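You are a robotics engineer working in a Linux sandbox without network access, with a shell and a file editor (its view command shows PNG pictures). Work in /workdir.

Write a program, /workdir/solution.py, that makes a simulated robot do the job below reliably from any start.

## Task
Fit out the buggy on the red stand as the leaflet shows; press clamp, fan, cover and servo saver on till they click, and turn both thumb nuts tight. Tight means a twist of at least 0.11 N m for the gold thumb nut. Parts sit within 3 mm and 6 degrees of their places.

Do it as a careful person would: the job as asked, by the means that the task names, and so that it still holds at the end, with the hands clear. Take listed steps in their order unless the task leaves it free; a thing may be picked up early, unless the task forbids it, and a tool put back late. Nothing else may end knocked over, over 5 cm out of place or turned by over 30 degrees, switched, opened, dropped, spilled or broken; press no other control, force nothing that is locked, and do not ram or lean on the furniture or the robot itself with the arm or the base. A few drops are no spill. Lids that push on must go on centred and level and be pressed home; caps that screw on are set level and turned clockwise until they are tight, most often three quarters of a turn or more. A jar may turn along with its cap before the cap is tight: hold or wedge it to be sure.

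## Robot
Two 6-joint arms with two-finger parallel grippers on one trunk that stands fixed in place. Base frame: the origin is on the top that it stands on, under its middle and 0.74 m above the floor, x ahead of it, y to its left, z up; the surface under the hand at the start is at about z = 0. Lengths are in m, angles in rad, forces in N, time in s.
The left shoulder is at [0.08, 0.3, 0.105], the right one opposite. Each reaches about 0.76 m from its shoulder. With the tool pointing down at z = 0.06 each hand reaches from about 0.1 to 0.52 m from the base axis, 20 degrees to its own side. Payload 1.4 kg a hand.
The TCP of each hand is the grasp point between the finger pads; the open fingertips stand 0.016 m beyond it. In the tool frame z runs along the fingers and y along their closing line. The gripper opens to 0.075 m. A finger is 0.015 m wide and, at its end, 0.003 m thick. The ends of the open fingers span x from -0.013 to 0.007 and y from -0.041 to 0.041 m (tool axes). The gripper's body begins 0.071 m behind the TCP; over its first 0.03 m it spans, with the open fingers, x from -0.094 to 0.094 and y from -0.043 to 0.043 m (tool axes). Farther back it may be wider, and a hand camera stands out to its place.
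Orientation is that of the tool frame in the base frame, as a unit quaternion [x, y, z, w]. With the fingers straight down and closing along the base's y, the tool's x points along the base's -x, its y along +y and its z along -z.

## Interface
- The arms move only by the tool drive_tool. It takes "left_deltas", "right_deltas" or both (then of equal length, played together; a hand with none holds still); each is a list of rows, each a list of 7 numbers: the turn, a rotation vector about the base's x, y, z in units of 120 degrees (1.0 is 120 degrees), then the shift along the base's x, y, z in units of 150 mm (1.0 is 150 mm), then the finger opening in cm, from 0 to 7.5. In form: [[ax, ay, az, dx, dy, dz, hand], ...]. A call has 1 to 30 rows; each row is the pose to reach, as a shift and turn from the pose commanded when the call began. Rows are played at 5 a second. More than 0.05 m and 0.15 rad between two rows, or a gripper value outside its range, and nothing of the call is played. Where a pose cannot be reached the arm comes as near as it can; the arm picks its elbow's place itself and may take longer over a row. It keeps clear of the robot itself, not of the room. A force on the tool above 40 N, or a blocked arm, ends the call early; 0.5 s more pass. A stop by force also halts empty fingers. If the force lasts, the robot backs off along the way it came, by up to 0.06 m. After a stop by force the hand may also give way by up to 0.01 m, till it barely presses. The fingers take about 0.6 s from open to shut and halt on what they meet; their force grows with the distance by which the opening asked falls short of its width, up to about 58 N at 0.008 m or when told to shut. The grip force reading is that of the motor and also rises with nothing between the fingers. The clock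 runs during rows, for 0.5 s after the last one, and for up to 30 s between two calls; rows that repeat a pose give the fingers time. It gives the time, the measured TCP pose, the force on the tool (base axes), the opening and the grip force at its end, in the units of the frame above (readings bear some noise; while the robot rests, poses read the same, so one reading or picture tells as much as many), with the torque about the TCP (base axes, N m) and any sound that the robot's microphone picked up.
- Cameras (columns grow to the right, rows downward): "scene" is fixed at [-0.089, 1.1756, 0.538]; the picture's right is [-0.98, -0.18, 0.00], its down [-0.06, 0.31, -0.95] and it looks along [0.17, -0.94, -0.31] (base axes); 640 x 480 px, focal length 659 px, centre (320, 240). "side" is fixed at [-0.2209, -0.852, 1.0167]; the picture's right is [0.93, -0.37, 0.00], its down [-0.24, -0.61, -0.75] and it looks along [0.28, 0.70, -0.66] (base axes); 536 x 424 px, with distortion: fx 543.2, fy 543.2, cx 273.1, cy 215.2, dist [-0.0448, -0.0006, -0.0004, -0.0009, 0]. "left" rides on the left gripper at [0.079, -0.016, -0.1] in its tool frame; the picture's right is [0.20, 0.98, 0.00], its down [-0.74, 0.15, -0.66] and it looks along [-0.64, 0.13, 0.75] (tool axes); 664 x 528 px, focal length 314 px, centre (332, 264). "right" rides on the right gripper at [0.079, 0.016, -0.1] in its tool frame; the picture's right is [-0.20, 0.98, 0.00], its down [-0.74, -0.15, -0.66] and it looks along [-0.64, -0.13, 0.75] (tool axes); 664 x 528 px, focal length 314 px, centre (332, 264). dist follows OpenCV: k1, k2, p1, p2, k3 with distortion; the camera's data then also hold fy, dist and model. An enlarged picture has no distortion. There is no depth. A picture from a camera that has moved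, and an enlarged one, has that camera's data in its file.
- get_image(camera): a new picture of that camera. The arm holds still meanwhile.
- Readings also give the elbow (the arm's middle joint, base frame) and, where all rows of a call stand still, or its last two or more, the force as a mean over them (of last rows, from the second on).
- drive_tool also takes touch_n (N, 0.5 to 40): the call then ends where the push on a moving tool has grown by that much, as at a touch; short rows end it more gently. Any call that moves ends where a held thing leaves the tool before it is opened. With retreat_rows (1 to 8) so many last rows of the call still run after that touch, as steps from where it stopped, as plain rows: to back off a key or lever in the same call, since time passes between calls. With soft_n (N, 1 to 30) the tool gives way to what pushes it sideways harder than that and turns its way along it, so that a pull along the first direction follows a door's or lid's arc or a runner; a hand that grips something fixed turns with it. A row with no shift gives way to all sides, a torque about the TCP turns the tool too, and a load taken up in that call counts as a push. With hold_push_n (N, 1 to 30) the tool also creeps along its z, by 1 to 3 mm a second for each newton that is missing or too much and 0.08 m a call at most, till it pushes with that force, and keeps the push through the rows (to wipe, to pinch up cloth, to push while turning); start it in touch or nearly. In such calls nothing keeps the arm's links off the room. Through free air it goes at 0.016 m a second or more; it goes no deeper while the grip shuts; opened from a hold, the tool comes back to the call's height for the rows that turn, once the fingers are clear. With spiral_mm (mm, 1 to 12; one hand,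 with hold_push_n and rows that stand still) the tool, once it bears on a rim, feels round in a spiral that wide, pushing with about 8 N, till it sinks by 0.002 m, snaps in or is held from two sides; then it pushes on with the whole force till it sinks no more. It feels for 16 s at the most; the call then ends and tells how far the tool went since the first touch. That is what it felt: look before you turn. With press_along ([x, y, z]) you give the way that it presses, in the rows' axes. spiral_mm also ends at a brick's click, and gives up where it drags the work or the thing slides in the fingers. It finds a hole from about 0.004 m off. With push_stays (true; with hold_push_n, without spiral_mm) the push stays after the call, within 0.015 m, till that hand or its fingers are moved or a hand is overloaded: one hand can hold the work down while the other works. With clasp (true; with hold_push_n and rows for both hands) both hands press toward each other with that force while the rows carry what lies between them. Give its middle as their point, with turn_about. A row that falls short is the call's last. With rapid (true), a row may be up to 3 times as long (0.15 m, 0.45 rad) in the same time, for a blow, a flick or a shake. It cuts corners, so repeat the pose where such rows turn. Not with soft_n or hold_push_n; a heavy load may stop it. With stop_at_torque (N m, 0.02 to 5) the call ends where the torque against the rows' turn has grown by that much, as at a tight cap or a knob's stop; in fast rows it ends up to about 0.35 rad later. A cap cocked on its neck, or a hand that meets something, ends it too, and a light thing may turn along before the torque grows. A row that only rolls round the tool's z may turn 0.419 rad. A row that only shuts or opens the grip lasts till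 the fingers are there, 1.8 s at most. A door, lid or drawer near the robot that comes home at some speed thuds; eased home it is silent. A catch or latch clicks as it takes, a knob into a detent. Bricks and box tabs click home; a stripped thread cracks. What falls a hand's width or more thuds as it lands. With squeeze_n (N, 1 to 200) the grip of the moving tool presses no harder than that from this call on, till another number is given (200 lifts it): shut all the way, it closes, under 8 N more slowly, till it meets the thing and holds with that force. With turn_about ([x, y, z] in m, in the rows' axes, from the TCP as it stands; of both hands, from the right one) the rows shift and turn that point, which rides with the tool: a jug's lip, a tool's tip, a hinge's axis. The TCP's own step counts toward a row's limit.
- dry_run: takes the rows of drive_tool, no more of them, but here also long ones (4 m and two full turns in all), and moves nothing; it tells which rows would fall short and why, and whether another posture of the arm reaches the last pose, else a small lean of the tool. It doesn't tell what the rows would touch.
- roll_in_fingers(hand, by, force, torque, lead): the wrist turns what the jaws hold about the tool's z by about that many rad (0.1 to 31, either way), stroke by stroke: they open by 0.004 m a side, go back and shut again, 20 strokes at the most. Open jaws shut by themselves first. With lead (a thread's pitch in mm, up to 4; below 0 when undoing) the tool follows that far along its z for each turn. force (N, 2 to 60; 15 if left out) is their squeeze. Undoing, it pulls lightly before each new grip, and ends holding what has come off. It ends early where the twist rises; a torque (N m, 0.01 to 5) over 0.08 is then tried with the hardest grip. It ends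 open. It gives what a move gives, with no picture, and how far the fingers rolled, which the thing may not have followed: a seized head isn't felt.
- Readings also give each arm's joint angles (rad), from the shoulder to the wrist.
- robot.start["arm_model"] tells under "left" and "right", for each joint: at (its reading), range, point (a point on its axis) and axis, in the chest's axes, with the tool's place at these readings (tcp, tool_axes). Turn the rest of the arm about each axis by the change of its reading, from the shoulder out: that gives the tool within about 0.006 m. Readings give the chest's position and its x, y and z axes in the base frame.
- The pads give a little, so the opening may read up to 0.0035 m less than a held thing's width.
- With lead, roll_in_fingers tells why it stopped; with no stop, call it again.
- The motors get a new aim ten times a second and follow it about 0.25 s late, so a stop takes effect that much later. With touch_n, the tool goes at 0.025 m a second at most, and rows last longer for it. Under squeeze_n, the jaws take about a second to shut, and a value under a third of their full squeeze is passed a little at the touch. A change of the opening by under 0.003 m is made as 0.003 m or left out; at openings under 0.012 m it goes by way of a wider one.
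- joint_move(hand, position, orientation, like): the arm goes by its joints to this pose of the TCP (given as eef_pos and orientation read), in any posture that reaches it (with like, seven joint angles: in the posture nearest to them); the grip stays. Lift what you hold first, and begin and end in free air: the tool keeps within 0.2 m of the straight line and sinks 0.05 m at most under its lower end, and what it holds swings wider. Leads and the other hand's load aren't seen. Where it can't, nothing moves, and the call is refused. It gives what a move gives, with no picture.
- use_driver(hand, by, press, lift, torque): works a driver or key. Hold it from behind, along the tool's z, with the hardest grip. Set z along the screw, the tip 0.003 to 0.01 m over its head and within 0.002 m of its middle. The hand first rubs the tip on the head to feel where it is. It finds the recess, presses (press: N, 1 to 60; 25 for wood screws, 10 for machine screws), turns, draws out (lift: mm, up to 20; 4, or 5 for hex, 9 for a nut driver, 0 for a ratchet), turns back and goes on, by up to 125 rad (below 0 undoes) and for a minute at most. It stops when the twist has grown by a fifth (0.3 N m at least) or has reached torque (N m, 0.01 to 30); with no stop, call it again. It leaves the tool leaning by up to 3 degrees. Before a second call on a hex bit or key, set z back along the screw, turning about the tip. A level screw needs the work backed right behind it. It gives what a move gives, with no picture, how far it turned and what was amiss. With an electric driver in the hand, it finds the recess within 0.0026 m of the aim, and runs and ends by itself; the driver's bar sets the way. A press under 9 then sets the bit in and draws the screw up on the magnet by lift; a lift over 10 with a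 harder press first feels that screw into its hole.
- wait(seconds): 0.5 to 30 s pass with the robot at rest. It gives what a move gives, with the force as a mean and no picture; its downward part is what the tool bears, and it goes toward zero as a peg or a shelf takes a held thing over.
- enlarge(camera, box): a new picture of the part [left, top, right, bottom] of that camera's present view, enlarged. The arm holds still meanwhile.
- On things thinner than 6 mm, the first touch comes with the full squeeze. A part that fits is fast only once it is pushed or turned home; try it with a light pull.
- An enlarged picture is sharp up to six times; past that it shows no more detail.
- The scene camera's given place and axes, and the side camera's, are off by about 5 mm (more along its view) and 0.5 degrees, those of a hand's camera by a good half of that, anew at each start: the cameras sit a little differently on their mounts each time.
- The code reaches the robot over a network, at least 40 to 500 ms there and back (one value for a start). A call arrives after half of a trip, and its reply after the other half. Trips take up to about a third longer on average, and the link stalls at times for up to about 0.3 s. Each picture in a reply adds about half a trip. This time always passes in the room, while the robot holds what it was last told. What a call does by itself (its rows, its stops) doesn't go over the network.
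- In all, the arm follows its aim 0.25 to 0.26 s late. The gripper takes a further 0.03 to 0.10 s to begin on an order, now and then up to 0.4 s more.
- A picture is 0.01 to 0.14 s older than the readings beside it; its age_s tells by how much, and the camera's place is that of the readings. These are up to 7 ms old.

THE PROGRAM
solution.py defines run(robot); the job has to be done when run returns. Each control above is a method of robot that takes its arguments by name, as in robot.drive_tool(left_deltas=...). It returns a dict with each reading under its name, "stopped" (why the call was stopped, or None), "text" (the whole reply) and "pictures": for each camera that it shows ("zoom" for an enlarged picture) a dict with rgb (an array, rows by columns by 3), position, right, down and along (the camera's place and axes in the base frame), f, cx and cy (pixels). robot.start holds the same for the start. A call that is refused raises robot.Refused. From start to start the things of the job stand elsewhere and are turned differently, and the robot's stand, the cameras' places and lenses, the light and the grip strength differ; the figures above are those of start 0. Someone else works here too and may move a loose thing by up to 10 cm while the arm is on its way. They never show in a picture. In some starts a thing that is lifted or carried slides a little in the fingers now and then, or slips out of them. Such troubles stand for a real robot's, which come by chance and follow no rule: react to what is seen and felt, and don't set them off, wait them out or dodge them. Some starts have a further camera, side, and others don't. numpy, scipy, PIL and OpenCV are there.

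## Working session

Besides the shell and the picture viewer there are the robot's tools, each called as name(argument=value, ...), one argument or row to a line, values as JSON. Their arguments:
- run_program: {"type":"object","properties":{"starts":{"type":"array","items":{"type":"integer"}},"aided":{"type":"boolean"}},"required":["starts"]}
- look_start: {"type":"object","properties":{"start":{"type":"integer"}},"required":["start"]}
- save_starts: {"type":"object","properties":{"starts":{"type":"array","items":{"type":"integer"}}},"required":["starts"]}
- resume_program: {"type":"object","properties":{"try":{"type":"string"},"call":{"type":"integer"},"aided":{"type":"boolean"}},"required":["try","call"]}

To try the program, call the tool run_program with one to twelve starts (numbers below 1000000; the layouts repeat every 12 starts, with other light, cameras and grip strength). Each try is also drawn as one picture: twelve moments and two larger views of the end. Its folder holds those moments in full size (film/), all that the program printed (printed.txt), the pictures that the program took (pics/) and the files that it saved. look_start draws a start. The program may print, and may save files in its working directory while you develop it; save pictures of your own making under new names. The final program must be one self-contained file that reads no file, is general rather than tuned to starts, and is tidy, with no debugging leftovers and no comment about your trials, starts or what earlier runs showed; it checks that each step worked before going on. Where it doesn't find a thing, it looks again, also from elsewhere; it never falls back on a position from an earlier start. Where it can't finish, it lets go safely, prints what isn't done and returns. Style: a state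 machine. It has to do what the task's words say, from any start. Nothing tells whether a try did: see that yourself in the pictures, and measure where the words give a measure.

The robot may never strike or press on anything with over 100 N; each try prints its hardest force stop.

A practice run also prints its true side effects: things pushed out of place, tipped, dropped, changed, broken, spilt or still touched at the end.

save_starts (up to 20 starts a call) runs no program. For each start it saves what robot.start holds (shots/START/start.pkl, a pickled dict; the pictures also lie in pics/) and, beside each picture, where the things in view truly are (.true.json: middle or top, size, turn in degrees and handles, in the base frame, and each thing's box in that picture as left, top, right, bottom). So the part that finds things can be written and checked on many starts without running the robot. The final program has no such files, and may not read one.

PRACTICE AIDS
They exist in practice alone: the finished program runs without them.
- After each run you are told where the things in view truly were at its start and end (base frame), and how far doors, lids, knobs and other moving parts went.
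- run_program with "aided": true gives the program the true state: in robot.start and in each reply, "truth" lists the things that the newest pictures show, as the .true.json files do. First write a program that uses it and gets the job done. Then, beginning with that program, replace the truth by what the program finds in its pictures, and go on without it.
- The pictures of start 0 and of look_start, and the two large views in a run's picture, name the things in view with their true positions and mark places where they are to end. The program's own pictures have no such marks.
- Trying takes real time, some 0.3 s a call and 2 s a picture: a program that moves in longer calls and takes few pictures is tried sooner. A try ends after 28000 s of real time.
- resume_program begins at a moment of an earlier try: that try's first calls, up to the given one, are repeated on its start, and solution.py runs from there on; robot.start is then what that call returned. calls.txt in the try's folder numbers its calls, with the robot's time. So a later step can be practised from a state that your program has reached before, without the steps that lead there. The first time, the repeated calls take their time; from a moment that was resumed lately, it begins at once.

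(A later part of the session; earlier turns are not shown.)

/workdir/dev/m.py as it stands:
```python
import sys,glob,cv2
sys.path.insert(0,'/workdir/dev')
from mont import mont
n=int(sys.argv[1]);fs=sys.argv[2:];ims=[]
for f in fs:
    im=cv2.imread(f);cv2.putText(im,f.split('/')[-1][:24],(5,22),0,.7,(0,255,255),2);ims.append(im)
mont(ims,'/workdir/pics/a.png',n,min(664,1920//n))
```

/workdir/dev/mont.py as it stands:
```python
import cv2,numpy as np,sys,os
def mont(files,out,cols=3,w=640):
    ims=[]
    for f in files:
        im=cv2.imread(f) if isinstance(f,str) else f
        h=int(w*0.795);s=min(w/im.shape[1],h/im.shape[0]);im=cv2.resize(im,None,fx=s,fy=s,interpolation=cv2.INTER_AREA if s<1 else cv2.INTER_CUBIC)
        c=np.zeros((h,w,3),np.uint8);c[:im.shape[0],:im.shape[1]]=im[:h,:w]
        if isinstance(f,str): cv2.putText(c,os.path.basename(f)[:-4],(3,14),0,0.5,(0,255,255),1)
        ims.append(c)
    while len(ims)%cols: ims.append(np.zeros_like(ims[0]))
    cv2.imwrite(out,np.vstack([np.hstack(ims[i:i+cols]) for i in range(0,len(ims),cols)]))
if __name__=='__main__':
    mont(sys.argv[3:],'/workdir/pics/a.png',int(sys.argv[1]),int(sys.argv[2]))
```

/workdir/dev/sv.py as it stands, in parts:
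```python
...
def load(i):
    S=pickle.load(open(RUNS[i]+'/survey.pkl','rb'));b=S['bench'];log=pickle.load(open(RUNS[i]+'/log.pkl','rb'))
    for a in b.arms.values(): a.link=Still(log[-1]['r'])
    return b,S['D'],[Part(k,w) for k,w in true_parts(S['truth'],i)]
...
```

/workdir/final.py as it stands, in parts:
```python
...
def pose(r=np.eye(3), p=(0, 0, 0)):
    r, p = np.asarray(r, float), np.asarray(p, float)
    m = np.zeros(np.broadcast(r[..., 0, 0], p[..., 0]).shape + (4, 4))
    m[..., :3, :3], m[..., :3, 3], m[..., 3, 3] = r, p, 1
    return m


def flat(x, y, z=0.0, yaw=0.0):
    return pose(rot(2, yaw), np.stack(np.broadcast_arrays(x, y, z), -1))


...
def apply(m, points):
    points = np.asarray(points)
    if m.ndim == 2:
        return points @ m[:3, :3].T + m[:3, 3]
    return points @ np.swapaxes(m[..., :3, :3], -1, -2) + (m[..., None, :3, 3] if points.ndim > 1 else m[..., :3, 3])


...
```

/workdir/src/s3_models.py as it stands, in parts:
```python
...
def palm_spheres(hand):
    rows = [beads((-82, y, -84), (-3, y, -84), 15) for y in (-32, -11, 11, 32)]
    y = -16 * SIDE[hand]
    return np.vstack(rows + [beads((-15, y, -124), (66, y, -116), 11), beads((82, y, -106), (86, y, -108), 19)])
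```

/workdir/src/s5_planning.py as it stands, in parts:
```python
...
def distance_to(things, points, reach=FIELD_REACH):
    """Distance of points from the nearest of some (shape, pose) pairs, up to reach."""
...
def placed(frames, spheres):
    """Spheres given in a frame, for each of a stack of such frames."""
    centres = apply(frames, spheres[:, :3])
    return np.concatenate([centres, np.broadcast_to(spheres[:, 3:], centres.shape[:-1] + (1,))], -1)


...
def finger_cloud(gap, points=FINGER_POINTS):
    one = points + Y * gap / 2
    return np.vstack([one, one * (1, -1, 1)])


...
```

View /workdir/runs/044_start82/film.png

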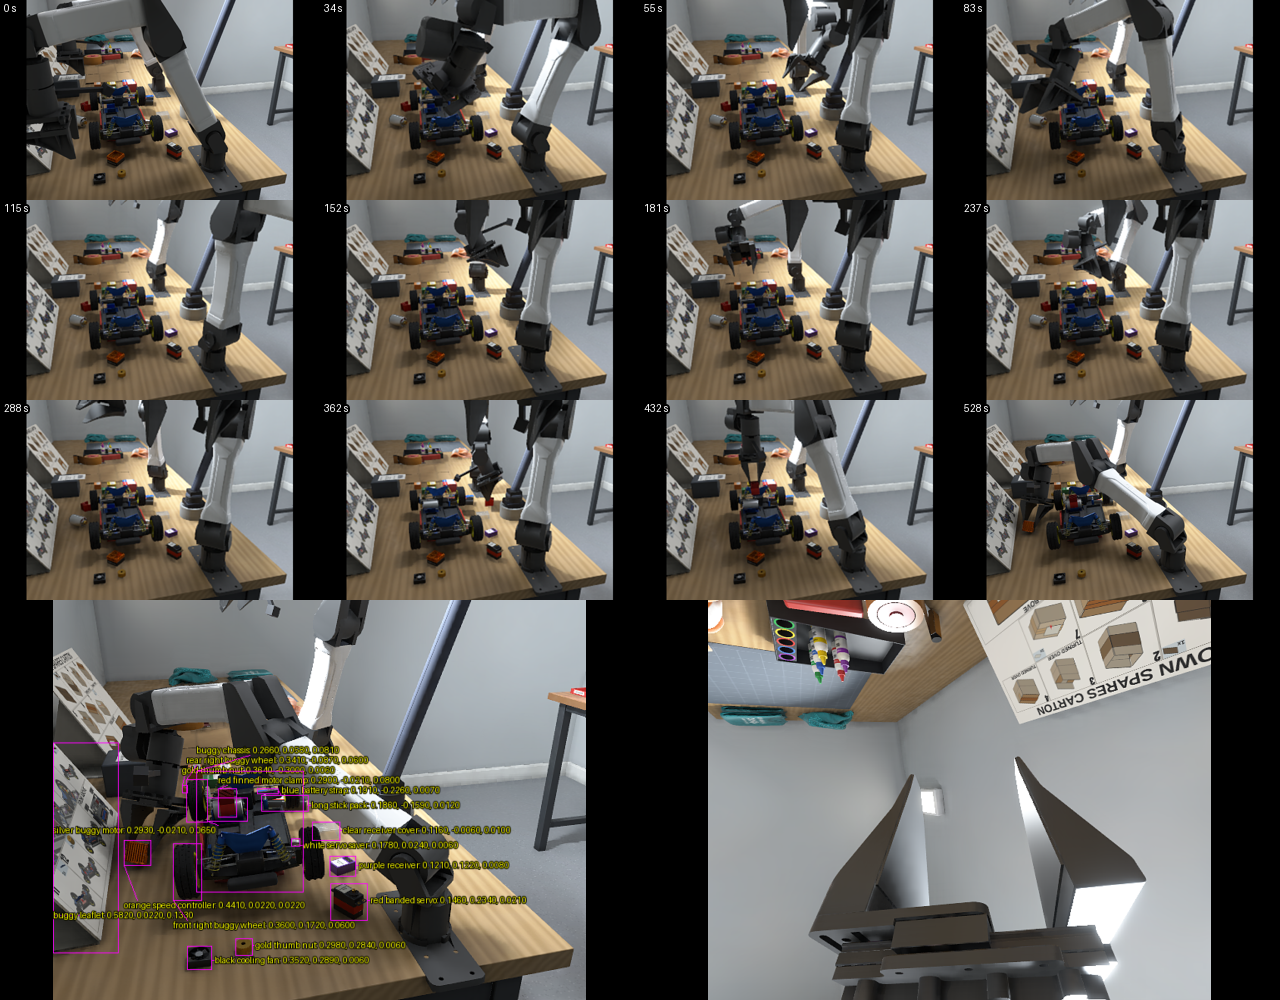

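```bash
cd /workdir; sed -n 170,240p src/s3_models.py; sed -n 1,330p src/s7_grasps.py
```

```text
def nut_kind():
    rough = [disc('any', 2, 6, 11.6, 12.05, sides=12), disc('any', 2, 12, 0, 1.8, sides=12)]
    shape = Shape([disc('gold', 2, 20, 1.8, 12, sides=24)], rough, 0.992)
    return Kind('thumb nut', shape, [(-36, -80, 70), (-36, 80, 70)], [(0, 20, spots([0], [0], (4, 6)))], 8, turns=24, drop=4.5,
                sides=[Z, Y, -Y])


MOTOR, CLAMP, CONTROLLER, FAN, RECEIVER, COVER, SERVO, SAVER, PACK, STRAP, NUT = KIT = (
    motor_kind(), clamp_kind(), controller_kind(), fan_kind(), receiver_kind(), cover_kind(), servo_kind(), saver_kind(),
    pack_kind(), strap_kind(), nut_kind())

# ----------------------------------------------------------------------------------------------------------------------
# The robot's own shape
# ----------------------------------------------------------------------------------------------------------------------
MAST = Shape([], [disc('any', 2, 104, 0, 40), disc('any', 2, 76, 40, 75), rod('any', (0, 0, 50), (-172, 0, 555), 44)])
ARM_FOOT = Shape([], [block('any', 74, 202, (0, 4)), disc('any', 2, 76, 0, 130)])
KEEP_OUT = [(Shape([], [block('any', 78, 204, (0, 65)), disc('any', 2, 76, 0, 130)]), flat(*arm_base(hand)[:2]))
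            for hand in HANDS]
KEEP_OUT.append((Shape([], [disc('any', 2, 102, 0, 56), disc('any', 2, 72, 56, 93), rod('any', (0, 0, 50), (-172, 0, 555), 64)]),
                 np.eye(4)))
SHOULDER = np.array([[13, 0, 0, 54]]) * MM
FINGERTIP = 0.016
FINGER_SECTIONS = ((16, -5, 6, 0, 3.1), (-10.6, -29.9, 6.3, 1.3, 7.7), (-53.4, -64.8, 6.8, 3.3, 25.2), (-60, -90, 6.9, 3.6, 25.2))


def finger_solids(gap):
    """One finger in the tool's frame; each section gives z, the span in x and the span outward from the closing plane."""
    rings = [[(x, gap / 2 + y, z) for x in (back, front) for y in (inner, outer)]
             for z, back, front, inner, outer in FINGER_SECTIONS]
    return [('hand', np.array(a + b)) for a, b in zip(rings, rings[1:])]


@functools.lru_cache(maxsize=40)
def hand_shape(gap):
    """The gripper as its camera sees it, with the fingers `gap` mm apart."""
    body = [block('any', (-94, 9), gap + 50, (-71, -60.1)), block('any', (-94, 9), 90, (-95, -71))]
    return Shape(mirrored(finger_solids(gap), 1), body)


def beads(start, end, radius):
    """Spheres (x, y, z, radius) along a line, from mm to m."""
    count = int(norm(np.subtract(end, start)) / radius) + 2
    return np.c_[np.linspace(start, end, count), np.full(count, radius)] * MM


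def finger_points():
    finger = Shape(finger_solids(0) + [block('hand', (-94, 9), (0, 25), (-71, -60))])
    fine, coarse = finger.surface(3 * MM)[0], finger.surface(9 * MM)[0]
    points = np.vstack([fine[fine[:, 2] > -0.004], coarse[coarse[:, 2] <= -0.004], finger.corners])
    return points[np.unique(np.rint(points / (2 * MM)), axis=0, return_index=True)[1]]


FINGER_POINTS = finger_points()
FINGER_EDGES = np.vstack([np.linspace(*np.split(corners, 2), 3).reshape(-1, 3) for _, corners in finger_solids(0)]) * MM
LINK_SPHERES = (
    (1, beads((0, 0, 40), (0, 0, 264), 38)),
    (2, np.vstack([beads((0, 0, 0), (-55, 0, 30), 46), beads((-60, 0, 60), (-60, 0, 245), 37)])),
    (3, np.vstack([beads((0, 0, 0), (0, 0, 74), 42), beads((-40, 0, 74), (-62, 0, 74), 42)])),
    (5, beads((0, 0, 20), (0, 0, 62), 32)),
)


@functools.cache
def palm_spheres(hand):
    rows = [beads((-82, y, -84), (-3, y, -84), 15) for y in (-32, -11, 11, 32)]
    y = -16 * SIDE[hand]
    return np.vstack(rows + [beads((-15, y, -124), (66, y, -116), 11), beads((82, y, -106), (86, y, -108), 19)])
from s6_arm import *  # DEV

# ----------------------------------------------------------------------------------------------------------------------
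# What is known of the bench, and the choice of grasps
# ----------------------------------------------------------------------------------------------------------------------
TIP = np.array([0.0005, 0, FINGERTIP])
PARKED = {hand: np.array([0.9 * SIDE[hand], -0.3, 1.2, 1.3, 0, 0]) for hand in HANDS}


class Part:
    def __init__(self, kind, where):
        self.kind, self.where, self.seat, self.detours = kind, where, None, 0

    @property
    def thing(self):
        return self.kind.shape, self.where

    @property
    def middle(self):
        return apply(self.where, self.kind.shape.middle)

    @property
    def rests(self):
        """The ways in which it may be laid down: none of them farther from upright than it is."""
        return self.kind.rests[self.kind.rests[:, 2, 2] > min(self.where[2, 2] - 0.15, 0.9)]


class Bench:
    """The arms and all things round them, in the buggy's frame."""

    def __init__(self, arms):
        self.arms, self.parts, self.buggy, self.table = arms, [], [], None
        self.random = np.random.default_rng(0)

    def fixtures(self):
        feet = [(ARM_FOOT, arm.base @ pose(p=arm_base(hand) * (1, 1, 0))) for hand, arm in self.arms.items()]
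        return [*self.buggy, (MAST, self.arms['left'].base), *feet]

    def things(self, without=None):
        return self.fixtures() + [self.table.clutter] + [part.thing for part in self.parts if part is not without]

    def screens(self, camera, lens, arm=None, q=None):
        """The pixels of a picture that known things take up. A hand's camera is given with its arm and that arm's posture."""
        things = [(shape, inv(camera) @ where) for shape, where in self.fixtures() + [part.thing for part in self.parts]]
        spheres = [arm_spheres(other.hand, other.frames(other.q), OPEN) for other in self.arms.values() if other is not arm]
        if arm:
            spheres.append(arm_spheres(arm.hand, arm.frames(q), 0)[:2])
            things.append((hand_shape(round(arm.gap / MM)), inv(arm.mount)))
        return lens.cover(things, placed(inv(camera), np.vstack(sum(spheres, []))))

    def other(self, arm):
        return next(other for other in self.arms.values() if other is not arm)

    def space(self, arm, gap=0.0):
        other = self.other(arm)
        spheres = np.vstack(arm_spheres(other.hand, other.frames(other.q), OPEN))
        load = apply(arm.held, skin(arm.load.kind)) if arm.load else None
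        return Space(arm, self.things(arm.load), spheres, max(gap, arm.gap), load)

    def park(self, arm):
        if joint_span(arm.q - PARKED[arm.hand]) > 0.04:
            self.move(arm, PARKED[arm.hand])

    def travel(self, arm, q, gap=None):
        """Moves an arm to a posture, once the other one is out of the way."""
        self.park(self.other(arm))
        self.move(arm, q, gap)

    def move(self, arm, q, gap=None):
        space = self.space(arm, gap or 0.0)
        way = arm.load and space.careful_route(arm.q, q, functools.partial(self.fall_risks, arm)) or space.route(arm.q, q)
        if way is None:
            raise Trouble(f'the {arm.hand} arm has no free way')
        arm.sag = np.zeros(6)
        arm.follow([posture for corner in way[1:-1] for posture in (corner, corner)] + [q], gap)
        if joint_span(arm.q - q) > 0.012:
            note('off after travel', (arm.q - q) * 1000)  # DEV
            arm.relax()
            arm.follow([q])

    def fall_risks(self, arm, q):
        """How bad it would be if the load fell in these postures: from high up, or on something other than the open table."""
        middles = apply(arm.tool(q) @ arm.held, arm.load.kind.shape.middle)
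        below = middles * (1, 1, 0)
        return middles[:, 2].clip(0.05) / 0.05 + np.minimum(openness_costs(self, below, arm.load), 4) + edge_costs(self, below)

    def planned_space(self, arm, without):
        """The room that an arm will have once the other one is parked."""
        other = self.other(arm)
        spheres = np.vstack(arm_spheres(other.hand, other.frames(PARKED[other.hand]), OPEN))
        return Space(arm, self.things(without), spheres, OPEN)


@functools.cache
def skin(kind):
    """Points all over a part."""
    points = np.vstack([kind.shape.surface(6 * MM)[0], kind.shape.corners])
    return points[np.unique(np.rint(points / (4 * MM)), axis=0, return_index=True)[1]]


@functools.cache
def fine_skin(kind):
    return np.vstack([kind.shape.surface(kind.shape.radius / 15)[0], kind.shape.corners])


def pinch_poses(kind, heading, place, tilts):
    """The tool's poses in a part's frame, with the fingertips at a place and the hand tilted about their closing line."""
    spins = np.array([0, np.pi] if kind.turns == 1 else [0])
    r = rot(2, np.pi / 2 - heading + spins)[:, None] @ DOWN @ rot(1, tilts)
    return pose(r, place - r @ TIP + Z * 0.0055 * np.abs(np.sin(tilts))[:, None] * (kind is STRAP)).reshape(-1, 4, 4)


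def bites(kind, tools, width):
    """How far the fingers lap over what they close on, for the worse of the two."""
    x, y, z = np.moveaxis(apply(inv(tools), fine_skin(kind)), -1, 0)
    depth = np.min([FINGERTIP - z, 0.006 - x, x + 0.005 + 0.9 * (FINGERTIP - z)], 0)
    return np.min([np.where(side * y > width / 2 - 0.0012, depth, 0).max(1) for side in (-1, 1)], 0)


@functools.cache
def grasps(kind):
    """All ways to hold a kind of part, its symmetry aside: the tool's poses in its frame, the widths, the costs, and the
    further costs of seating it that way. The saver's arm is best seen where it points to the camera's side."""
    found = []
    for number, (heading, width, places) in enumerate(kind.grips + kind.pinches):
        firm = number < len(kind.grips)
        for rank, place in enumerate(places):
            most = 180 if rank == 0 and len(kind.rests) > 1 else 138 if kind is CLAMP else 48
            cost = 0.25 * (rank > 0) + min((norm(place[:2]) / 0.02) ** 2, 1 + norm(place[:2]) / 0.03) + (not firm)
            tools = pinch_poses(kind, heading, place, np.arange(-most, most + 1, 6) * DEG)
            found += [(tool, width, cost + slight, 2.5 * (kind is SAVER and tool[1, 0] < 0) if firm else np.inf)
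                      for tool, slight in zip(tools, shortage(bites(kind, tools, width) - 0.0008, 0.002)) if slight < 4]
    if kind is MOTOR:
        rolls = [pose(p=0.018 * Z) @ pose(rot(0, angle * DEG)) @ pose(p=-0.018 * Z) for angle in (-32, -16, 16, 32)]
        found += [(roll @ tool, width, cost + 0.5, 0) for roll in rolls for tool, width, cost, _ in found[::2]]
    return tuple(map(np.array, zip(*found)))


def shortage(room, enough):
    """A cost that begins where the room is less than enough and grows as it runs out."""
    return np.where(room > 0, 6 * np.maximum(1 - room / enough, 0) ** 2, np.inf)


def lean_costs(tools):
    lean = np.arccos(np.clip(-tools[..., 2, 2], -1, 1))
    return np.where(lean < 75 * DEG, (lean / 0.5) ** 2, np.inf)


def table_costs(hand, tools):
    """The cost of the hand's lean and of its nearness to the table."""
    palm = palm_spheres(hand)
    heights = [tools[..., 2, :3] @ points.T + tools[..., 2, 3:] for points in (palm[:, :3], finger_cloud(0.03)[::2])]
    return (lean_costs(tools) + shortage((heights[0] - palm[:, 3]).min(-1) - 0.002, 0.012)
            + shortage(heights[1].min(-1) - 0.0003, 0.002))


def failure_costs(arm, tools):
    """Poses like those in which something has gone wrong are the last to be tried again."""
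    gaps = [apart(failed, tools) for failed in arm.failures]
    return sum(3 * np.exp(-(distance / 0.03) ** 2 - (angle / 0.35) ** 2) for distance, angle in gaps)


def hold_costs(space, tools, widths, seated=False):
    """How hard it is to have the hand in these poses, and by how much each finger can then open."""
    shape = tools.shape[:-2]
    tools, widths = tools.reshape(-1, 4, 4), np.broadcast_to(widths, shape).ravel()
    q, margin = space.arm.solve(tools)
    costs = shortage(margin - 0.02, 0.12) + lean_costs(tools) * (3 if seated else 1) + failure_costs(space.arm, tools)
    plays, enough = np.zeros(len(tools)), 0.002 if seated else 0.005
    for width in np.unique(widths):
        use = np.nonzero(np.isfinite(costs) & (widths == width))[0]
        if len(use):
            space.gap = min(OPEN, width + 0.012)
            costs[use] += shortage(space.body(q[use]) - 0.002, 0.012)
            costs[use] += shortage(apply(tools[use], finger_cloud(width, FINGER_EDGES))[..., 2].min(-1) - 0.0003, 0.002)
            use = use[np.isfinite(costs[use])]
        if len(use):
            shut, narrow, wide = [space.fingers(tools[use], width + 2 * play) for play in (0, 0.003, 0.007)]
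            options = [shortage(np.minimum(shut, narrow) - 0.0005, enough) + 0.7,
                       shortage(np.min([shut, narrow, wide], 0) - 0.0005, enough)]
            costs[use] += np.min(options, 0)
            plays[use] = np.where(options[0] < options[1], 0.003, 0.007)
    return costs.reshape(shape), plays.reshape(shape)


def along(offsets, spacing=0.004):
    """Points on the way from the origin through some others."""
    ends = [np.zeros(3), *offsets]
    return np.vstack([np.linspace(a, b, int(norm(b - a) / spacing) + 2)[1:] for a, b in zip(ends, ends[1:])])


def ways_out(tool, loaded):
    """Ways on which the hand may leave a pose, as offsets from it, the plainest first."""
    back = -tool[:3, 2]
    level = unit(np.cross(tool[:3, 1], Z))
    level = level if level @ back >= 0 else -level
    for height in (0.045, 0.03, 0.07):
        yield [Z * height]
        if back[2] < 0.99:
            yield [back * height]
    for length in (0.02, 0.04, 0.06, 0.09, 0.13):
        for angle in (0, 25, -25, 50, -50, 75, -75, 110, -110, 180) if loaded else (0, 180):
            slide = rot(2, angle * DEG) @ level * length + Z * 0.003
            yield [Z * 0.003, slide, slide + Z * 0.035]


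def onward_room(space, tool, heading):
    """The room on the best of some straight ways on from a pose; there is none where that pose lies in a pocket."""
    ways = unit([Z, -tool[:3, 2], heading])[:, None] * [[0.015], [0.03], [0.05], [0.07]]
    q, margin = space.arm.solve(pose(p=ways.reshape(-1, 3)) @ tool)
    return np.where(margin > 0, space.all(q), 0.006).reshape(3, -1).min(1).max() - 0.003


def way_out(space, tool, gap, load=None, part=None):
    """The best way between a pose and free air, and its cost. The open fingers have to pass the part."""
    space.gap, space.load = gap, None if load is None else np.c_[load, np.zeros(len(load))]
    best = np.inf, None
    for rank, offsets in enumerate(ways_out(tool, load is not None)):
        if 0.04 * rank >= best[0]:
            break
        tools = pose(tool[:3, :3], tool[:3, 3] + along(offsets))
        q, margin = space.arm.solve(tools)
        if margin.min() < 0.02:
            continue
        room = space.all(q[-1:])[0]
        cost = 0.04 * rank + shortage(room - 0.006, 0.012)
        rooms = (lambda: space.fingers(tools[1:]).min(),
                 lambda: space.body(q).min() / 2,
                 lambda: onward_room(space, tools[-1], offsets[-1]) if room < 0.025 else room,
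                 lambda: distance_to(space.things, apply(tools[1:], load), 0.02).min() + 0.001 if part is None
                 else space.fingers(tools, things=[part]).min() + 0.003)
        for least in rooms:
            if cost < best[0]:
                cost += shortage(least(), 0.005)
        if cost < best[0]:
            best = cost, offsets
    space.load = None
    return best


class Hold:
    """A grasp of a part at one place, with the opening of the fingers and the ways of the open and the loaded hand."""

    def __init__(self, space, kind, index, where, seated=False):
        self.arm, self.index, self.where, self.seated = space.arm, index, where, seated
        self.grasp, self.width, cost, _ = [values[index] for values in grasps(kind)]
        self.tool = shifted(where @ self.grasp, Z * (kind.drop + 0.0015) * seated)
        room_cost, play = hold_costs(space, self.tool, self.width, seated)
        self.gap, self.cost = min(OPEN, self.width + 2 * play), (cost + room_cost) * (1.5 if seated else 1)
        if np.isfinite(self.cost):
            cost, self.open_way = way_out(space, self.tool, self.gap, part=(kind.shape, where))
            self.cost += cost
        if np.isfinite(self.cost):
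            lift = Z * (kind.entry + 0.003) * seated
            cost, way = way_out(space, shifted(self.tool, lift), self.width, apply(inv(self.grasp), skin(kind)))
            self.cost, self.loaded_way = self.cost + cost, way and [lift + offset for offset in way]


def rough_costs(space, kind, places, seated=False):
    """The cost of each grasp (columns) at each place (rows), the ways in and out aside."""
    tools, widths, costs, seating_costs = grasps(kind)
    room_costs = hold_costs(space, shifted(places[:, None] @ tools, Z * (kind.drop + 0.0015) * seated), widths, seated)[0]
    return (room_costs + costs + seating_costs) * 1.5 if seated else room_costs + costs


def cheapest(rough, exact, tries=8):
    """Works out the choices with the least rough costs till none can be better; `exact` gives a cost and a result."""
    best = np.inf, None
    for count, index in enumerate(np.argsort(rough)[:4 * tries]):
        if rough[index] >= best[0] - 0.3 or count >= tries and best[1] is not None:
            break
        best = min(best, exact(index), key=lambda choice: choice[0])
    return best


class Options:
    """An arm's grasps of a part at one place, rated roughly; they are worked out in full on demand."""

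    def __init__(self, space, kind, where, seated=False):
        self.space, self.kind, self.seated, self.holds = space, kind, seated, {}
        self.places = where @ kind.alike
        self.table = rough_costs(space, kind, self.places, seated)
        self.costs = self.table.min(0)

    def work_out(self, index, row):
        return Hold(self.space, self.kind, index, self.places[row], self.seated)

    def hold(self, index):
        """The cost of a grasp, and the grasp."""
        def exact(row):
            hold = self.work_out(index, row)
            return hold.cost, hold

        if index not in self.holds:
            self.holds[index] = cheapest(self.table[:, index], exact, 1)
        return self.holds[index]


NUT_GAP = 0.03


def turning_arc(space, seat):
    """The longest free run of tool poses clockwise round a stud. The hand leans so that the wrist is over the stud."""
    r, space.gap = DOWN @ rot(1, -14 * DEG), NUT_GAP
    tools = seat @ flat(0, 0, 0.0055, -np.arange(96) * 7.5 * DEG) @ pose(r, -r @ TIP)
    q, margin = space.arm.solve(tools)
    free = (margin > 0.05) & (space.body(q) > 0.005) & (space.fingers(tools) > 0.002)
    runs = ndimage.label(free)[0]
    return tools[free & (runs == np.bincount(runs, free).argmax())]


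# ----------------------------------------------------------------------------------------------------------------------
# Moves: straight to the goal, or by way of a free place on the table for another grasp or the other arm
# ----------------------------------------------------------------------------------------------------------------------
STAGING_COST, WORST_HOLD = 2.0, 6.0


def openness_costs(bench, points, without):
    """How hard it is to get at things that lie at these points of the table."""
    room = distance_to(bench.things(without), points[:, None] * (1, 1, 0) + Z * [[0.012], [0.045], [0.09]]).min(1)
    room = np.minimum(room, bench.table.depth_in(bench.table.bare, points) + 0.02)
    reach = np.array([norm((points - apply(arm.base, arm_base(hand)))[:, :2]) for hand, arm in bench.arms.items()])
    far = (np.maximum(np.maximum(0.22 - reach, reach - 0.44), 0) / 0.05) ** 2
    return shortage(room - 0.012, 0.06) + far.min(0)


def edge_costs(bench, points):
    """How likely it is that what falls at these points rolls off the table."""
    return 5 * np.maximum(1 - bench.table.depth_in(~bench.table.beyond, points) / 0.16, 0) ** 2
```

```bash
cd /workdir; cat > dev/z1.py <<'E'
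import sys;sys.path.insert(0,'/workdir/src');sys.path.insert(0,'/workdir/dev')
from s7_grasps import *
np.set_printoptions(precision=1,suppress=True,linewidth=160)
T=pose(Rotation.from_quat([0.776, 0.591, 0.214, -0.05]).as_matrix(),np.array([0.43, 0.0084, 0.0363]))
print(T[:3,:3]*100)
B=pose(p=np.array([0.27,0.045,0]))
B2=flat(0.266-0.0006,0.058-0.009,0,-4*DEG)
P=placed(T,palm_spheres('left'))
for b in (B,B2):
    d=distance_to([(BUGGY,b)],P[:,:3])-P[:,3]
    for k in np.argsort(d)[:3]: print(palm_spheres('left')[k]*1000,P[k]*1000,d[k]*1000)
    F=apply(T,finger_cloud(0.0333))
    print('fingers',distance_to([(BUGGY,b)],F).min()*1000)
import json,glob
for f in sorted(glob.glob('runs/043_start82/pics/*_zoom.json')):
    n=int(f.split('/')[-1][:3])
    if 270<n<320:
        j=json.load(open(f));print(n,{k:j[k] for k in ('position','along')})
E
python dev/z1.py; grep -n "def camera_mount" -A8 src/*.py
```

```text
[[ 21.   93.9  27.3]
 [ 89.6 -29.6  33.1]
 [ 39.1  17.5 -90.3]]
[-82. -32. -84.  15.] [359.8 -83.4  74.5  15. ] -24.173433296382427
[-68.8 -32.  -84.   15. ] [362.6 -71.6  79.6  15. ] -21.413015071302652
[-55.7 -32.  -84.   15. ] [365.3 -59.8  84.8  15. ] -16.060551847331226
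fingers -11.982235126197338
[-82. -32. -84.  15.] [359.8 -83.4  74.5  15. ] -10.569785591214895
[-68.8 -32.  -84.   15. ] [362.6 -71.6  79.6  15. ] -8.639085441827774
[-55.7 -32.  -84.   15. ] [365.3 -59.8  84.8  15. ] -6.708385758101939
fingers -3.3250770065933466
271 {'position': [0.2926, 0.1956, 0.178], 'along': [0.3111, 0.6042, -0.7336]}
281 {'position': [0.4188, 0.1123, 0.1815], 'along': [-0.0383, -0.6712, -0.7403]}
296 {'position': [0.4595, 0.1425, 0.1267], 'along': [-0.153, -0.9324, -0.3275]}
300 {'position': [0.4033, 0.1192, 0.2611], 'along': [0.0586, -0.7454, -0.6641]}
302 {'position': [0.4176, 0.1351, 0.1266], 'along': [0.245, -0.9184, -0.3106]}
309 {'position': [0.4345, 0.2387, 0.1992], 'along': [-0.1279, 0.1189, -0.9846]}
318 {'position': [0.4391, 0.1575, 0.1709], 'along': [-0.133, 0.6458, -0.7518]}
src/s1_geometry.py:181:def camera_mount(hand):
src/s1_geometry.py-182-    s = SIDE[hand]
src/s1_geometry.py-183-    axes = np.array([[0.203 * s, 0.9792, 0], [-0.7385, 0.1531 * s, -0.6566], [-0.643, 0.1333 * s, 0.7542]])
src/s1_geometry.py-184-    return pose(squared_up(axes.T), (0.0787, -0.0165 * s, -0.1001))
```

```bash
cd /workdir; sed -n 330,580p src/s7_grasps.py
```

```text
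def table_grid(step):
    x, y = np.meshgrid(np.arange(-0.3, 0.3, step), np.arange(-0.36, 0.36, step))
    return np.c_[x.ravel(), y.ravel(), 0 * x.ravel()]


def free_places(bench, part, away):
    """Poses on the open table, well away from some points, in which a part may be put down, and their costs."""
    points = table_grid(0.025)
    costs = openness_costs(bench, points, part) + edge_costs(bench, points) + norm(points - part.middle)
    costs += sum(shortage(norm((points - point)[:, :2]) - 0.12, 0.08) for point in away)
    chosen = []
    for k in np.argsort(costs)[:np.count_nonzero(costs < costs.min() + 3)]:
        if all(norm(points[k] - points[j]) > 0.04 for j in chosen):
            chosen.append(k)
    yaws = np.arange(18) * 20 * DEG
    places = flat(points[chosen, :1], points[chosen, 1:2], 0, yaws)[:, :, None] @ part.rests
    costs = np.broadcast_to(costs[chosen, None, None], places.shape[:3]).ravel()
    places = places.reshape(-1, 4, 4)
    room = distance_to(bench.things(part), apply(places, skin(part.kind)[::9])).min(-1)
    return places, costs + shortage(room - 0.01, 0.02)


def reach_costs(arm, tools):
    """A quick guess at how awkward tool poses are."""
    local = inv(arm.base) @ tools
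    margin = inverse(arm.hand, local)[1]
    near = norm((local[..., :3, 3] - arm_base(arm.hand))[..., :2]) - 0.12
    return shortage(margin - 0.03, 0.15) + shortage(near, 0.1) + table_costs(arm.hand, tools)


def resting(kind, where):
    """The pose on the table that lies nearest to a given one."""
    rest = kind.rests[np.argmax(kind.rests[:, 2, :3] @ where[2, :3])]
    turned = flat(0, 0, 0, yaw_of(where @ inv(rest))) @ rest
    return shifted(turned, (apply(where, kind.shape.middle) - apply(turned, kind.shape.middle)) * (1, 1, 0))


def release_poses(part, places, grasp):
    """A part that is turned over is let go on an edge, where it rights itself, so that the hand need not lean so far."""
    if len(part.rests) == 1:
        return places
    tools, corners = places @ grasp, part.kind.shape.corners
    lean, lying = np.arctan2(-tools[..., 2, 0], -tools[..., 2, 2]), apply(places, corners)
    width = np.ptp(lying @ np.cross(tools[..., :3, 1], Z)[..., None], axis=(-1, -2))
    most = np.minimum(0.5 * np.arctan2(width, np.ptp(lying[..., 2], axis=-1)), 25 * DEG)
    tipped = tools @ pose(rot(1, np.sign(lean) * np.clip(np.abs(lean) - 25 * DEG, 0, most))) @ inv(grasp)
    return shifted(tipped, -Z * apply(tipped, corners)[..., 2].min(-1, keepdims=True))


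def best_holds(part, options, count=4):
    """Some of the cheapest grasps that also serve on the open table, for each way that the part may be laid there."""
    tools, found = grasps(options.kind)[0], {}
    for rest in part.rests:
        costs = options.costs + table_costs(options.space.arm.hand, release_poses(part, rest, tools) @ tools)
        usable = (index for index in np.argsort(costs)[:4 * count] if np.isfinite(costs[index]) and options.hold(index)[1])
        found.update({index: options.hold(index)[1] for index in itertools.islice(usable, count)})
    return list(found.values())


def turnovers(part):
    """The slanting grasps with which a part can be set upright, rated with the moves that are then still to come."""
    ways = part.kind.grips + part.kind.pinches if len(part.rests) > 1 else []
    return [types.SimpleNamespace(grasp=tool, width=width, cost=10) for heading, width, places in ways
            for tool in pinch_poses(part.kind, heading, places[0], np.array([-54, -36, 36, 54]) * DEG)]


def staged_move(bench, part, firsts, goals, away=()):
    """The best move to a free place with one of some (space, hold) pairs, rated with the move that can follow it."""
    kind = part.kind
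    lasts = [(goal.space, hold) for goal in goals for hold in best_holds(part, goal) + turnovers(part)]
    if not firsts or not lasts:
        return np.inf, None
    places, place_costs = free_places(bench, part, away)
    releases = [release_poses(part, places, hold.grasp)[:, None] for _, hold in firsts]
    variants = [places[:, None] @ kind.alike[::max(1, kind.turns // 4)]] * len(lasts)
    visits = list(zip(firsts + lasts, releases + variants))

    def rated(costs, among):
        drops, lifts = costs[:len(firsts)], costs[len(firsts):]
        return drops, place_costs[among] + lifts.min(0) + STAGING_COST + part.detours

    drops, after = rated(np.array([hold.cost + reach_costs(space.arm, poses @ hold.grasp).min(1)
                                   for (space, hold), poses in visits]), slice(None))
    rough = drops.min(0) + after
    short = np.argsort(rough)[:min(150, np.isfinite(rough).sum())]
    drops, after = rated(np.array([hold.cost + hold_costs(space, poses[short] @ hold.grasp, hold.width)[0].min(1)
                                   for (space, hold), poses in visits]), short)

    def exact(k):
        row = drops[:, k].argmin()
        space, first = firsts[row]
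        drop = Hold(space, kind, first.index, releases[row][short[k], 0])
        return first.cost + drop.cost + after[k], (first, drop)

    return cheapest(drops.min(0) + after, exact, 4)


def direct_move(pick, goal):
    def exact(index):
        (pick_cost, first), (goal_cost, last) = pick.hold(index), goal.hold(index)
        return pick_cost + goal_cost, (first, last)

    return cheapest(pick.costs + goal.costs, exact)


def first_holds(part, picks):
    return [(pick.space, hold) for pick in picks for hold in best_holds(part, pick)]


def next_move(bench, part, picks, goals, away=()):
    """The cost of bringing a part to a goal, and the holds for taking it up and for putting it down next, if there are any."""
    moves = [direct_move(*pair) for pair in zip(picks, goals)]
    if min(cost for cost, _ in moves) > min(p.costs.min() for p in picks) + min(g.costs.min() for g in goals) + STAGING_COST:
        moves.append(staged_move(bench, part, first_holds(part, picks), goals, away))
    return min(moves, key=lambda choice: choice[0])


# ----------------------------------------------------------------------------------------------------------------------
# Raking: a part that the fingers cannot get at is pushed into the open with the edge or the end of the strap
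# ----------------------------------------------------------------------------------------------------------------------
RAKE_HEIGHTS, RAKE_GAP = (0.003, 0.0075), 0.006
RAKE_EDGES = [(yaw, (0.01 * np.cos(yaw), 0.089 - overlap), 0.002 / (overlap - 0.008) * 2.5)
              for yaw in (0, np.pi) for overlap in (0.04, 0.025, 0.013)] + [(-np.pi / 2, (0, 0.089), 1.5)]


def plight(bench, part, points):
    """How bad it is for a part to lie at these points: how far they are from the open table, and how open that is."""
    grid = table_grid(0.015)
    return (openness_costs(bench, grid, part) + 60 * norm(points[:, None] - grid)).min(1)


def handiness(bench, part, places):
    """A quick guess at the cost of the best grasp of a part at each of some places."""
    tools, widths, costs, _ = grasps(part.kind)
    some = np.nonzero(costs < 1.2)[0][::3] if len(costs) < 200 else np.nonzero(costs < 0.2)[0][::2]
    places, best = places[:, None] @ part.kind.alike[::max(1, part.kind.turns // 8)], np.inf
    for arm in bench.arms.values():
        space = bench.planned_space(arm, part)
        space.outline = FINGER_POINTS[::6]
        best = np.minimum(best, [(hold_costs(space, place[:, None] @ tools[some], widths[some])[0] + costs[some]).min()
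                                 for place in places])
    return best


def strokes(bench, part, tried):
    """Poses of the strap at the start of a push, its shifts, and the costs; the best first. None ends at a tried point."""
    obstacles = [thing for thing in bench.things(part) if thing[0] is not STRAP.shape]
    points, middle, rake = apply(part.where, skin(part.kind)), part.middle * (1, 1, 0), skin(STRAP)[::3]
    low = points[points[:, 2] < points[:, 2].min() + 0.012] - middle
    headings, lengths = np.arange(24) * 15 * DEG, np.array([0.025, 0.045, 0.07, 0.1, 0.135, 0.175])
    ends = middle + rot(2, headings)[:, None, :, 0] * lengths[:, None]
    plights = plight(bench, part, np.vstack([middle, *ends]))
    plights[1:][norm(ends[..., None, :2] - np.reshape(tried, (-1, 3))[:, :2]).min(-1, initial=1).ravel() < 0.018] = np.inf
    squeeze, found = min(0.003, distance_to(obstacles, points, 0.02).min()) - 0.0012, []
    for heading, end_costs in zip(headings, plights[1:].reshape(24, -1)):
        way, local = rot(2, heading) @ X, low @ rot(2, heading)
        steps = np.arange(0.005, lengths[-1] + 0.011, 0.005)
        free = np.minimum.accumulate(distance_to(obstacles, points[::2] + steps[:, None, None] * way, 0.02).min(1))
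        rolls = 4 * (way @ part.where[:3, 1]) ** 2 if part.kind is MOTOR else 0
        for yaw, at, way_cost in RAKE_EDGES:
            start = flat(0, 0, RAKE_HEIGHTS[0], yaw) @ flat(-at[0], -at[1])
            span = apply(start, STRAP.shape.corners)[:, 1]
            faced = local[(local[:, 1] > span.min() - 0.002) & (local[:, 1] < span.max() + 0.002)]
            rear = faced[:, 0].min()
            touch = faced[faced[:, 0] < rear + 0.004, 1]
            askew = max(touch.min(), -touch.max(), 0) / 0.015
            start = flat(*middle[:2], 0, heading) @ shifted(start, X * (rear - RAKE_GAP))
            swept = apply(start, rake) + np.r_[0, steps][::2, None, None] * way
            rises = np.subtract(RAKE_HEIGHTS, RAKE_HEIGHTS[0])
            rooms = np.minimum.accumulate([distance_to(obstacles, swept + Z * rise, 0.02).min(1) for rise in rises], 1)
            room_costs = shortage(rooms - 0.001, 0.007) + rises[:, None] * 200
            for length, end_cost in zip(lengths, end_costs):
                k = int(length / 0.005)
                level = room_costs[:, k // 2 + 1].argmin()
                cost = (0.7 * end_cost + rolls + (way_cost + askew ** 2) * (0.5 + 10 * length) + 3 * length
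                        + room_costs[level, k // 2 + 1] + 0.3 * shortage(free[k] + 0.002, 0.008))
                if end_cost < plights[0] + 1 and free[k] > squeeze and np.isfinite(cost):
                    found.append((shifted(start, Z * rises[level]), way * length, cost, end_cost < plights[0] - 0.7))
    shifts = list({tuple(shift) for _, shift, *_ in found})
    after = dict(zip(shifts, handiness(bench, part, pose(p=shifts) @ part.where))) if found else {}
    found = [(start, shift + unit(shift) * RAKE_GAP, cost + min(after[tuple(shift)], 12))
             for start, shift, cost, gains in found if gains or after[tuple(shift)] < WORST_HOLD]
    return sorted(found, key=lambda stroke: stroke[2])


class Sweep:
    """A grasp of the strap for one stroke, with the loaded hand's way to its start."""

    def __init__(self, space, index, where, shift, cost, pushed):
        self.arm, self.index, self.where, self.shift, self.pushed = space.arm, index, where, shift, pushed
        self.grasp, self.width = grasps(STRAP)[0][index], grasps(STRAP)[1][index]
        self.tool, things = where @ self.grasp, space.things
        space.things = things + [pushed.thing]
        way_cost, self.loaded_way = way_out(space, self.tool, self.width, apply(inv(self.grasp), skin(STRAP)))
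        self.cost, space.things = cost + way_cost, things


class Sweeps(Options):
    """An arm's grasps of the strap for pushing a part."""

    def __init__(self, space, pushed, choices):
        space.things, space.gap = [thing for thing in space.things if thing[1] is not pushed.where], 0.012
        self.space, self.kind, self.pushed, self.holds = space, STRAP, pushed, {}
        self.choices = [(start @ variant, shift, cost) for start, shift, cost in choices for variant in STRAP.alike]
        starts, shifts, costs = map(np.array, zip(*self.choices))
        tools, _, grasp_costs, _ = grasps(STRAP)
        usable = np.rint(np.arccos(np.clip(-tools[:, 2, 2], -1, 1)) / (6 * DEG)) % 2 == 0
        self.table = costs[:, None] + np.where(usable, 0.3 * (grasp_costs + lean_costs(tools)), np.inf)
        worst = np.zeros_like(self.table)
        for share in (0, 1, 0.5, 0.25, 0.75):
            for cells in np.array_split(np.argwhere(np.isfinite(self.table + worst)), 10):
                row, column = cells.T
                poses = shifted(starts[row], share * shifts[row]) @ tools[column]
                worst[row, column] = np.maximum(worst[row, column], self.hardships(poses) if len(row) else 0)
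        self.table += worst
        self.costs = self.table.min(0)

    def hardships(self, tools):
        q, margin = self.space.arm.solve(tools)
        costs = shortage(margin - 0.03, 0.12) + failure_costs(self.space.arm, tools)
        fingers = finger_cloud(0.012, FINGER_POINTS[::6])
        for room in (lambda use: distance_to(self.space.things + [self.pushed.thing], apply(tools[use], fingers), 0.02).min(-1),
                     lambda use: self.space.body(q[use])):
            use = np.isfinite(costs)
            if use.any():
                costs[use] += shortage(room(use) - 0.003, 0.01)
        return costs

    def work_out(self, index, row):
        return Sweep(self.space, index, *self.choices[row][:2], self.table[row, index], self.pushed)


def rake_move(bench, part, tried, strap, picks):
    """The cost of pushing a part, and the holds for the next move with the strap on the way to that, if there are any."""
    choices = strokes(bench, part, tried)
    for some in filter(None, (choices[:60], choices[60:200], choices[200:])):
        sweeps = [Sweeps(bench.planned_space(pick.space.arm, strap), part, some) for pick in picks]
        cost, move = next_move(bench, strap, picks, sweeps, [part.middle])
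        if move:
            return cost, move
    return np.inf, None
```

```bash
cd /workdir; cat runs/043_start76/printed.txt | cut -c1-220; grep -n "joint_move\|get_image" runs/043_start76/calls.txt | awk '{print $1,$2,$4}' | sed 's/^[0-9]*://' | awk '$2>1000' | tr '\n' ';' ; ls runs/043_start76/film
```

```text
  409 s: setback, as the motor has not gone home
  450 s: the motor is fitted
  559 s: the clamp is fitted
  731 s: the speed controller is fitted
  772 s: the fan is fitted
  820 s: the receiver is fitted
  894 s: the cover is fitted
  967 s: the servo is fitted
 1045 s: the servo saver is fitted
 1598 s: setback, as the right arm stopped: stopped in row 3 (right hand): the arm was blocked (hand on something outside); the commanded pose is now the measured one
 1638 s: setback, as the buggy is not where it was
 1681 s: setback, as the buggy is not where it was
 1696 s: setback, as the right arm stopped: a pose was out of reach
 1759 s: setback, as the buggy is not where it was
 1809 s: setback, as the buggy is not where it was
 1830 s: setback, as the left arm stopped: stopped in row 1 (left hand): the arm was blocked; the commanded pose is now the measured one
 1848 s: setback, as the left arm stopped: stopped in row 4 (left hand): the arm was blocked; the commanded pose is now the measured one
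 1886 s: setback, as the buggy is not where it was
 1932 s: setback, as the buggy is not where it was
 1986 s: setback, as the buggy is not where it was
 1986 s: giving up, as the buggy is not where it was; not fitted: pack, strap, thumb nut, thumb nut
 2028 s: 8 of 12 parts are fitted
613 1044.7 get_image;624 1072.4 get_image;645 1107.5 get_image;656 1129.8 get_image;673 1156.5 get_image;705 1236.8 get_image;723 1270.8 get_image;735 1302.6 get_image;754 1336.0 get_image;768 1368.7 get_image;787 1403.0 get_image;798 1435.8 get_image;817 1472.5 get_image;829 1509.9 get_image;848 1544.0 get_image;861 1587.2 joint_move;869 1597.7 joint_move;890 1638.4 get_image;914 1681.4 get_image;920 1696.1 joint_move;947 1759.1 get_image;951 1769.3 joint_move;980 1808.9 get_image;993 1829.5 joint_move;1003 1848.5 joint_move;1006 1855.8 joint_move;1027 1886.6 get_image;1054 1931.8 get_image;1083 1985.9 get_image;00_0s.png
01_66s.png
02_113s.png
03_192s.png
04_337s.png
05_463s.png
06_716s.png
07_931s.png
08_1151s.png
09_1425s.png
10_1671s.png
11_2029s.png
```

```bash
cd /workdir; P=runs/043_start76/pics; cat $P/007_zoom.json | head -c 600; echo; sed -n 825,892p runs/043_start76/calls.txt | awk '{printf "%s:%s:%s ", $1,$2,substr($4,1,5)}'; echo; python - <<'E'
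import glob
calls=[l.split() for l in open('/workdir/runs/043_start76/calls.txt')]
pc=[c for c in calls if c[-1] in('get_image','enlarge')]
fs=sorted(f for f in glob.glob('/workdir/runs/043_start76/pics/*.png') if not f.split('/')[-1].startswith('000'))
fs.sort(key=lambda f:int(f.split('/')[-1].split('_')[0]))
print(len(pc),len(fs))
for c,f in zip(pc,fs):
    if 1400<float(c[1])<1700: print(c[0],c[1],f.split('/')[-1],end='; ')
E
```

```text
{"position": [0.2154, 0.0778, 0.3472], "right": [-0.9432, 0.2774, -0.183], "down": [0.1809, 0.8903, 0.4178], "along": [0.2789, 0.3609, -0.8899], "f": 627.5, "cx": 332.0, "cy": 528.0, "age_s": 0.043}
825:1497.0:drive 826:1498.7:drive 827:1506.7:drive 828:1509.8:drive 829:1509.9:get_i 830:1510.0:enlar 831:1514.3:drive 832:1515.1:drive 833:1516.3:drive 834:1517.5:drive 835:1518.7:drive 836:1520.0:drive 837:1524.0:drive 838:1532.5:drive 839:1532.5:enlar 840:1533.5:drive 841:1534.8:drive 842:1536.0:drive 843:1537.8:drive 844:1538.6:drive 845:1539.8:drive 846:1541.5:drive 847:1543.9:drive 848:1544.0:get_i 849:1544.1:enlar 850:1560.0:drive 851:1560.1:enlar 852:1562.7:drive 853:1563.9:drive 854:1565.1:drive 855:1566.3:drive 856:1567.5:drive 857:1568.6:drive 858:1571.6:drive 859:1582.3:drive 860:1586.5:drive 861:1587.2:joint 862:1588.0:drive 863:1588.1:enlar 864:1591.1:drive 865:1592.5:drive 866:1593.9:drive 867:1595.4:drive 868:1596.9:drive 869:1597.7:joint 870:1600.0:drive 871:1608.8:drive 872:1608.9:enlar 873:1611.3:drive 874:1612.7:drive 875:1614.3:drive 876:1615.2:drive 877:1617.2:drive 878:1619.0:drive 879:1620.9:drive 880:1621.0:enlar 881:1624.2:drive 882:1625.4:drive 883:1626.6:drive 884:1627.9:drive 885:1629.6:drive 886:1631.5:drive 887:1636.4:drive 888:1636.4:enlar 889:1638.3:drive 890:1638.4:get_i 891:1638.5:enlar 892:1641.9:drive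 
235 235
787 1403.0 843_right.png; 788 1403.1 844_zoom.png; 790 1417.8 846_zoom.png; 798 1435.8 855_right.png; 799 1435.9 856_zoom.png; 806 1456.7 863_zoom.png; 817 1472.5 874_right.png; 818 1472.7 875_zoom.png; 820 1490.1 877_zoom.png; 829 1509.9 887_right.png; 830 1510.0 888_zoom.png; 839 1532.5 897_zoom.png; 848 1544.0 906_right.png; 849 1544.1 907_zoom.png; 851 1560.1 909_zoom.png; 863 1588.1 922_zoom.png; 872 1608.9 931_zoom.png; 880 1621.0 939_zoom.png; 888 1636.4 947_zoom.png; 890 1638.4 949_right.png; 891 1638.5 950_zoom.png; 894 1649.6 953_zoom.png; 905 1665.9 964_zoom.png; 912 1679.5 972_zoom.png; 914 1681.4 974_right.png; 915 1681.5 975_zoom.png; 918 1693.6 978_zoom.png; 
```

```bash
cd /workdir; P=runs/043_start76/pics; python dev/m.py 3 $P/887_right.png $P/906_right.png $P/909_zoom.png $P/922_zoom.png $P/931_zoom.png $P/949_right.png runs/043_start76/film/09_1425s.png runs/043_start76/film/10_1671s.png  runs/043_start76/film/07_931s.png
```

```text
(no output)
```

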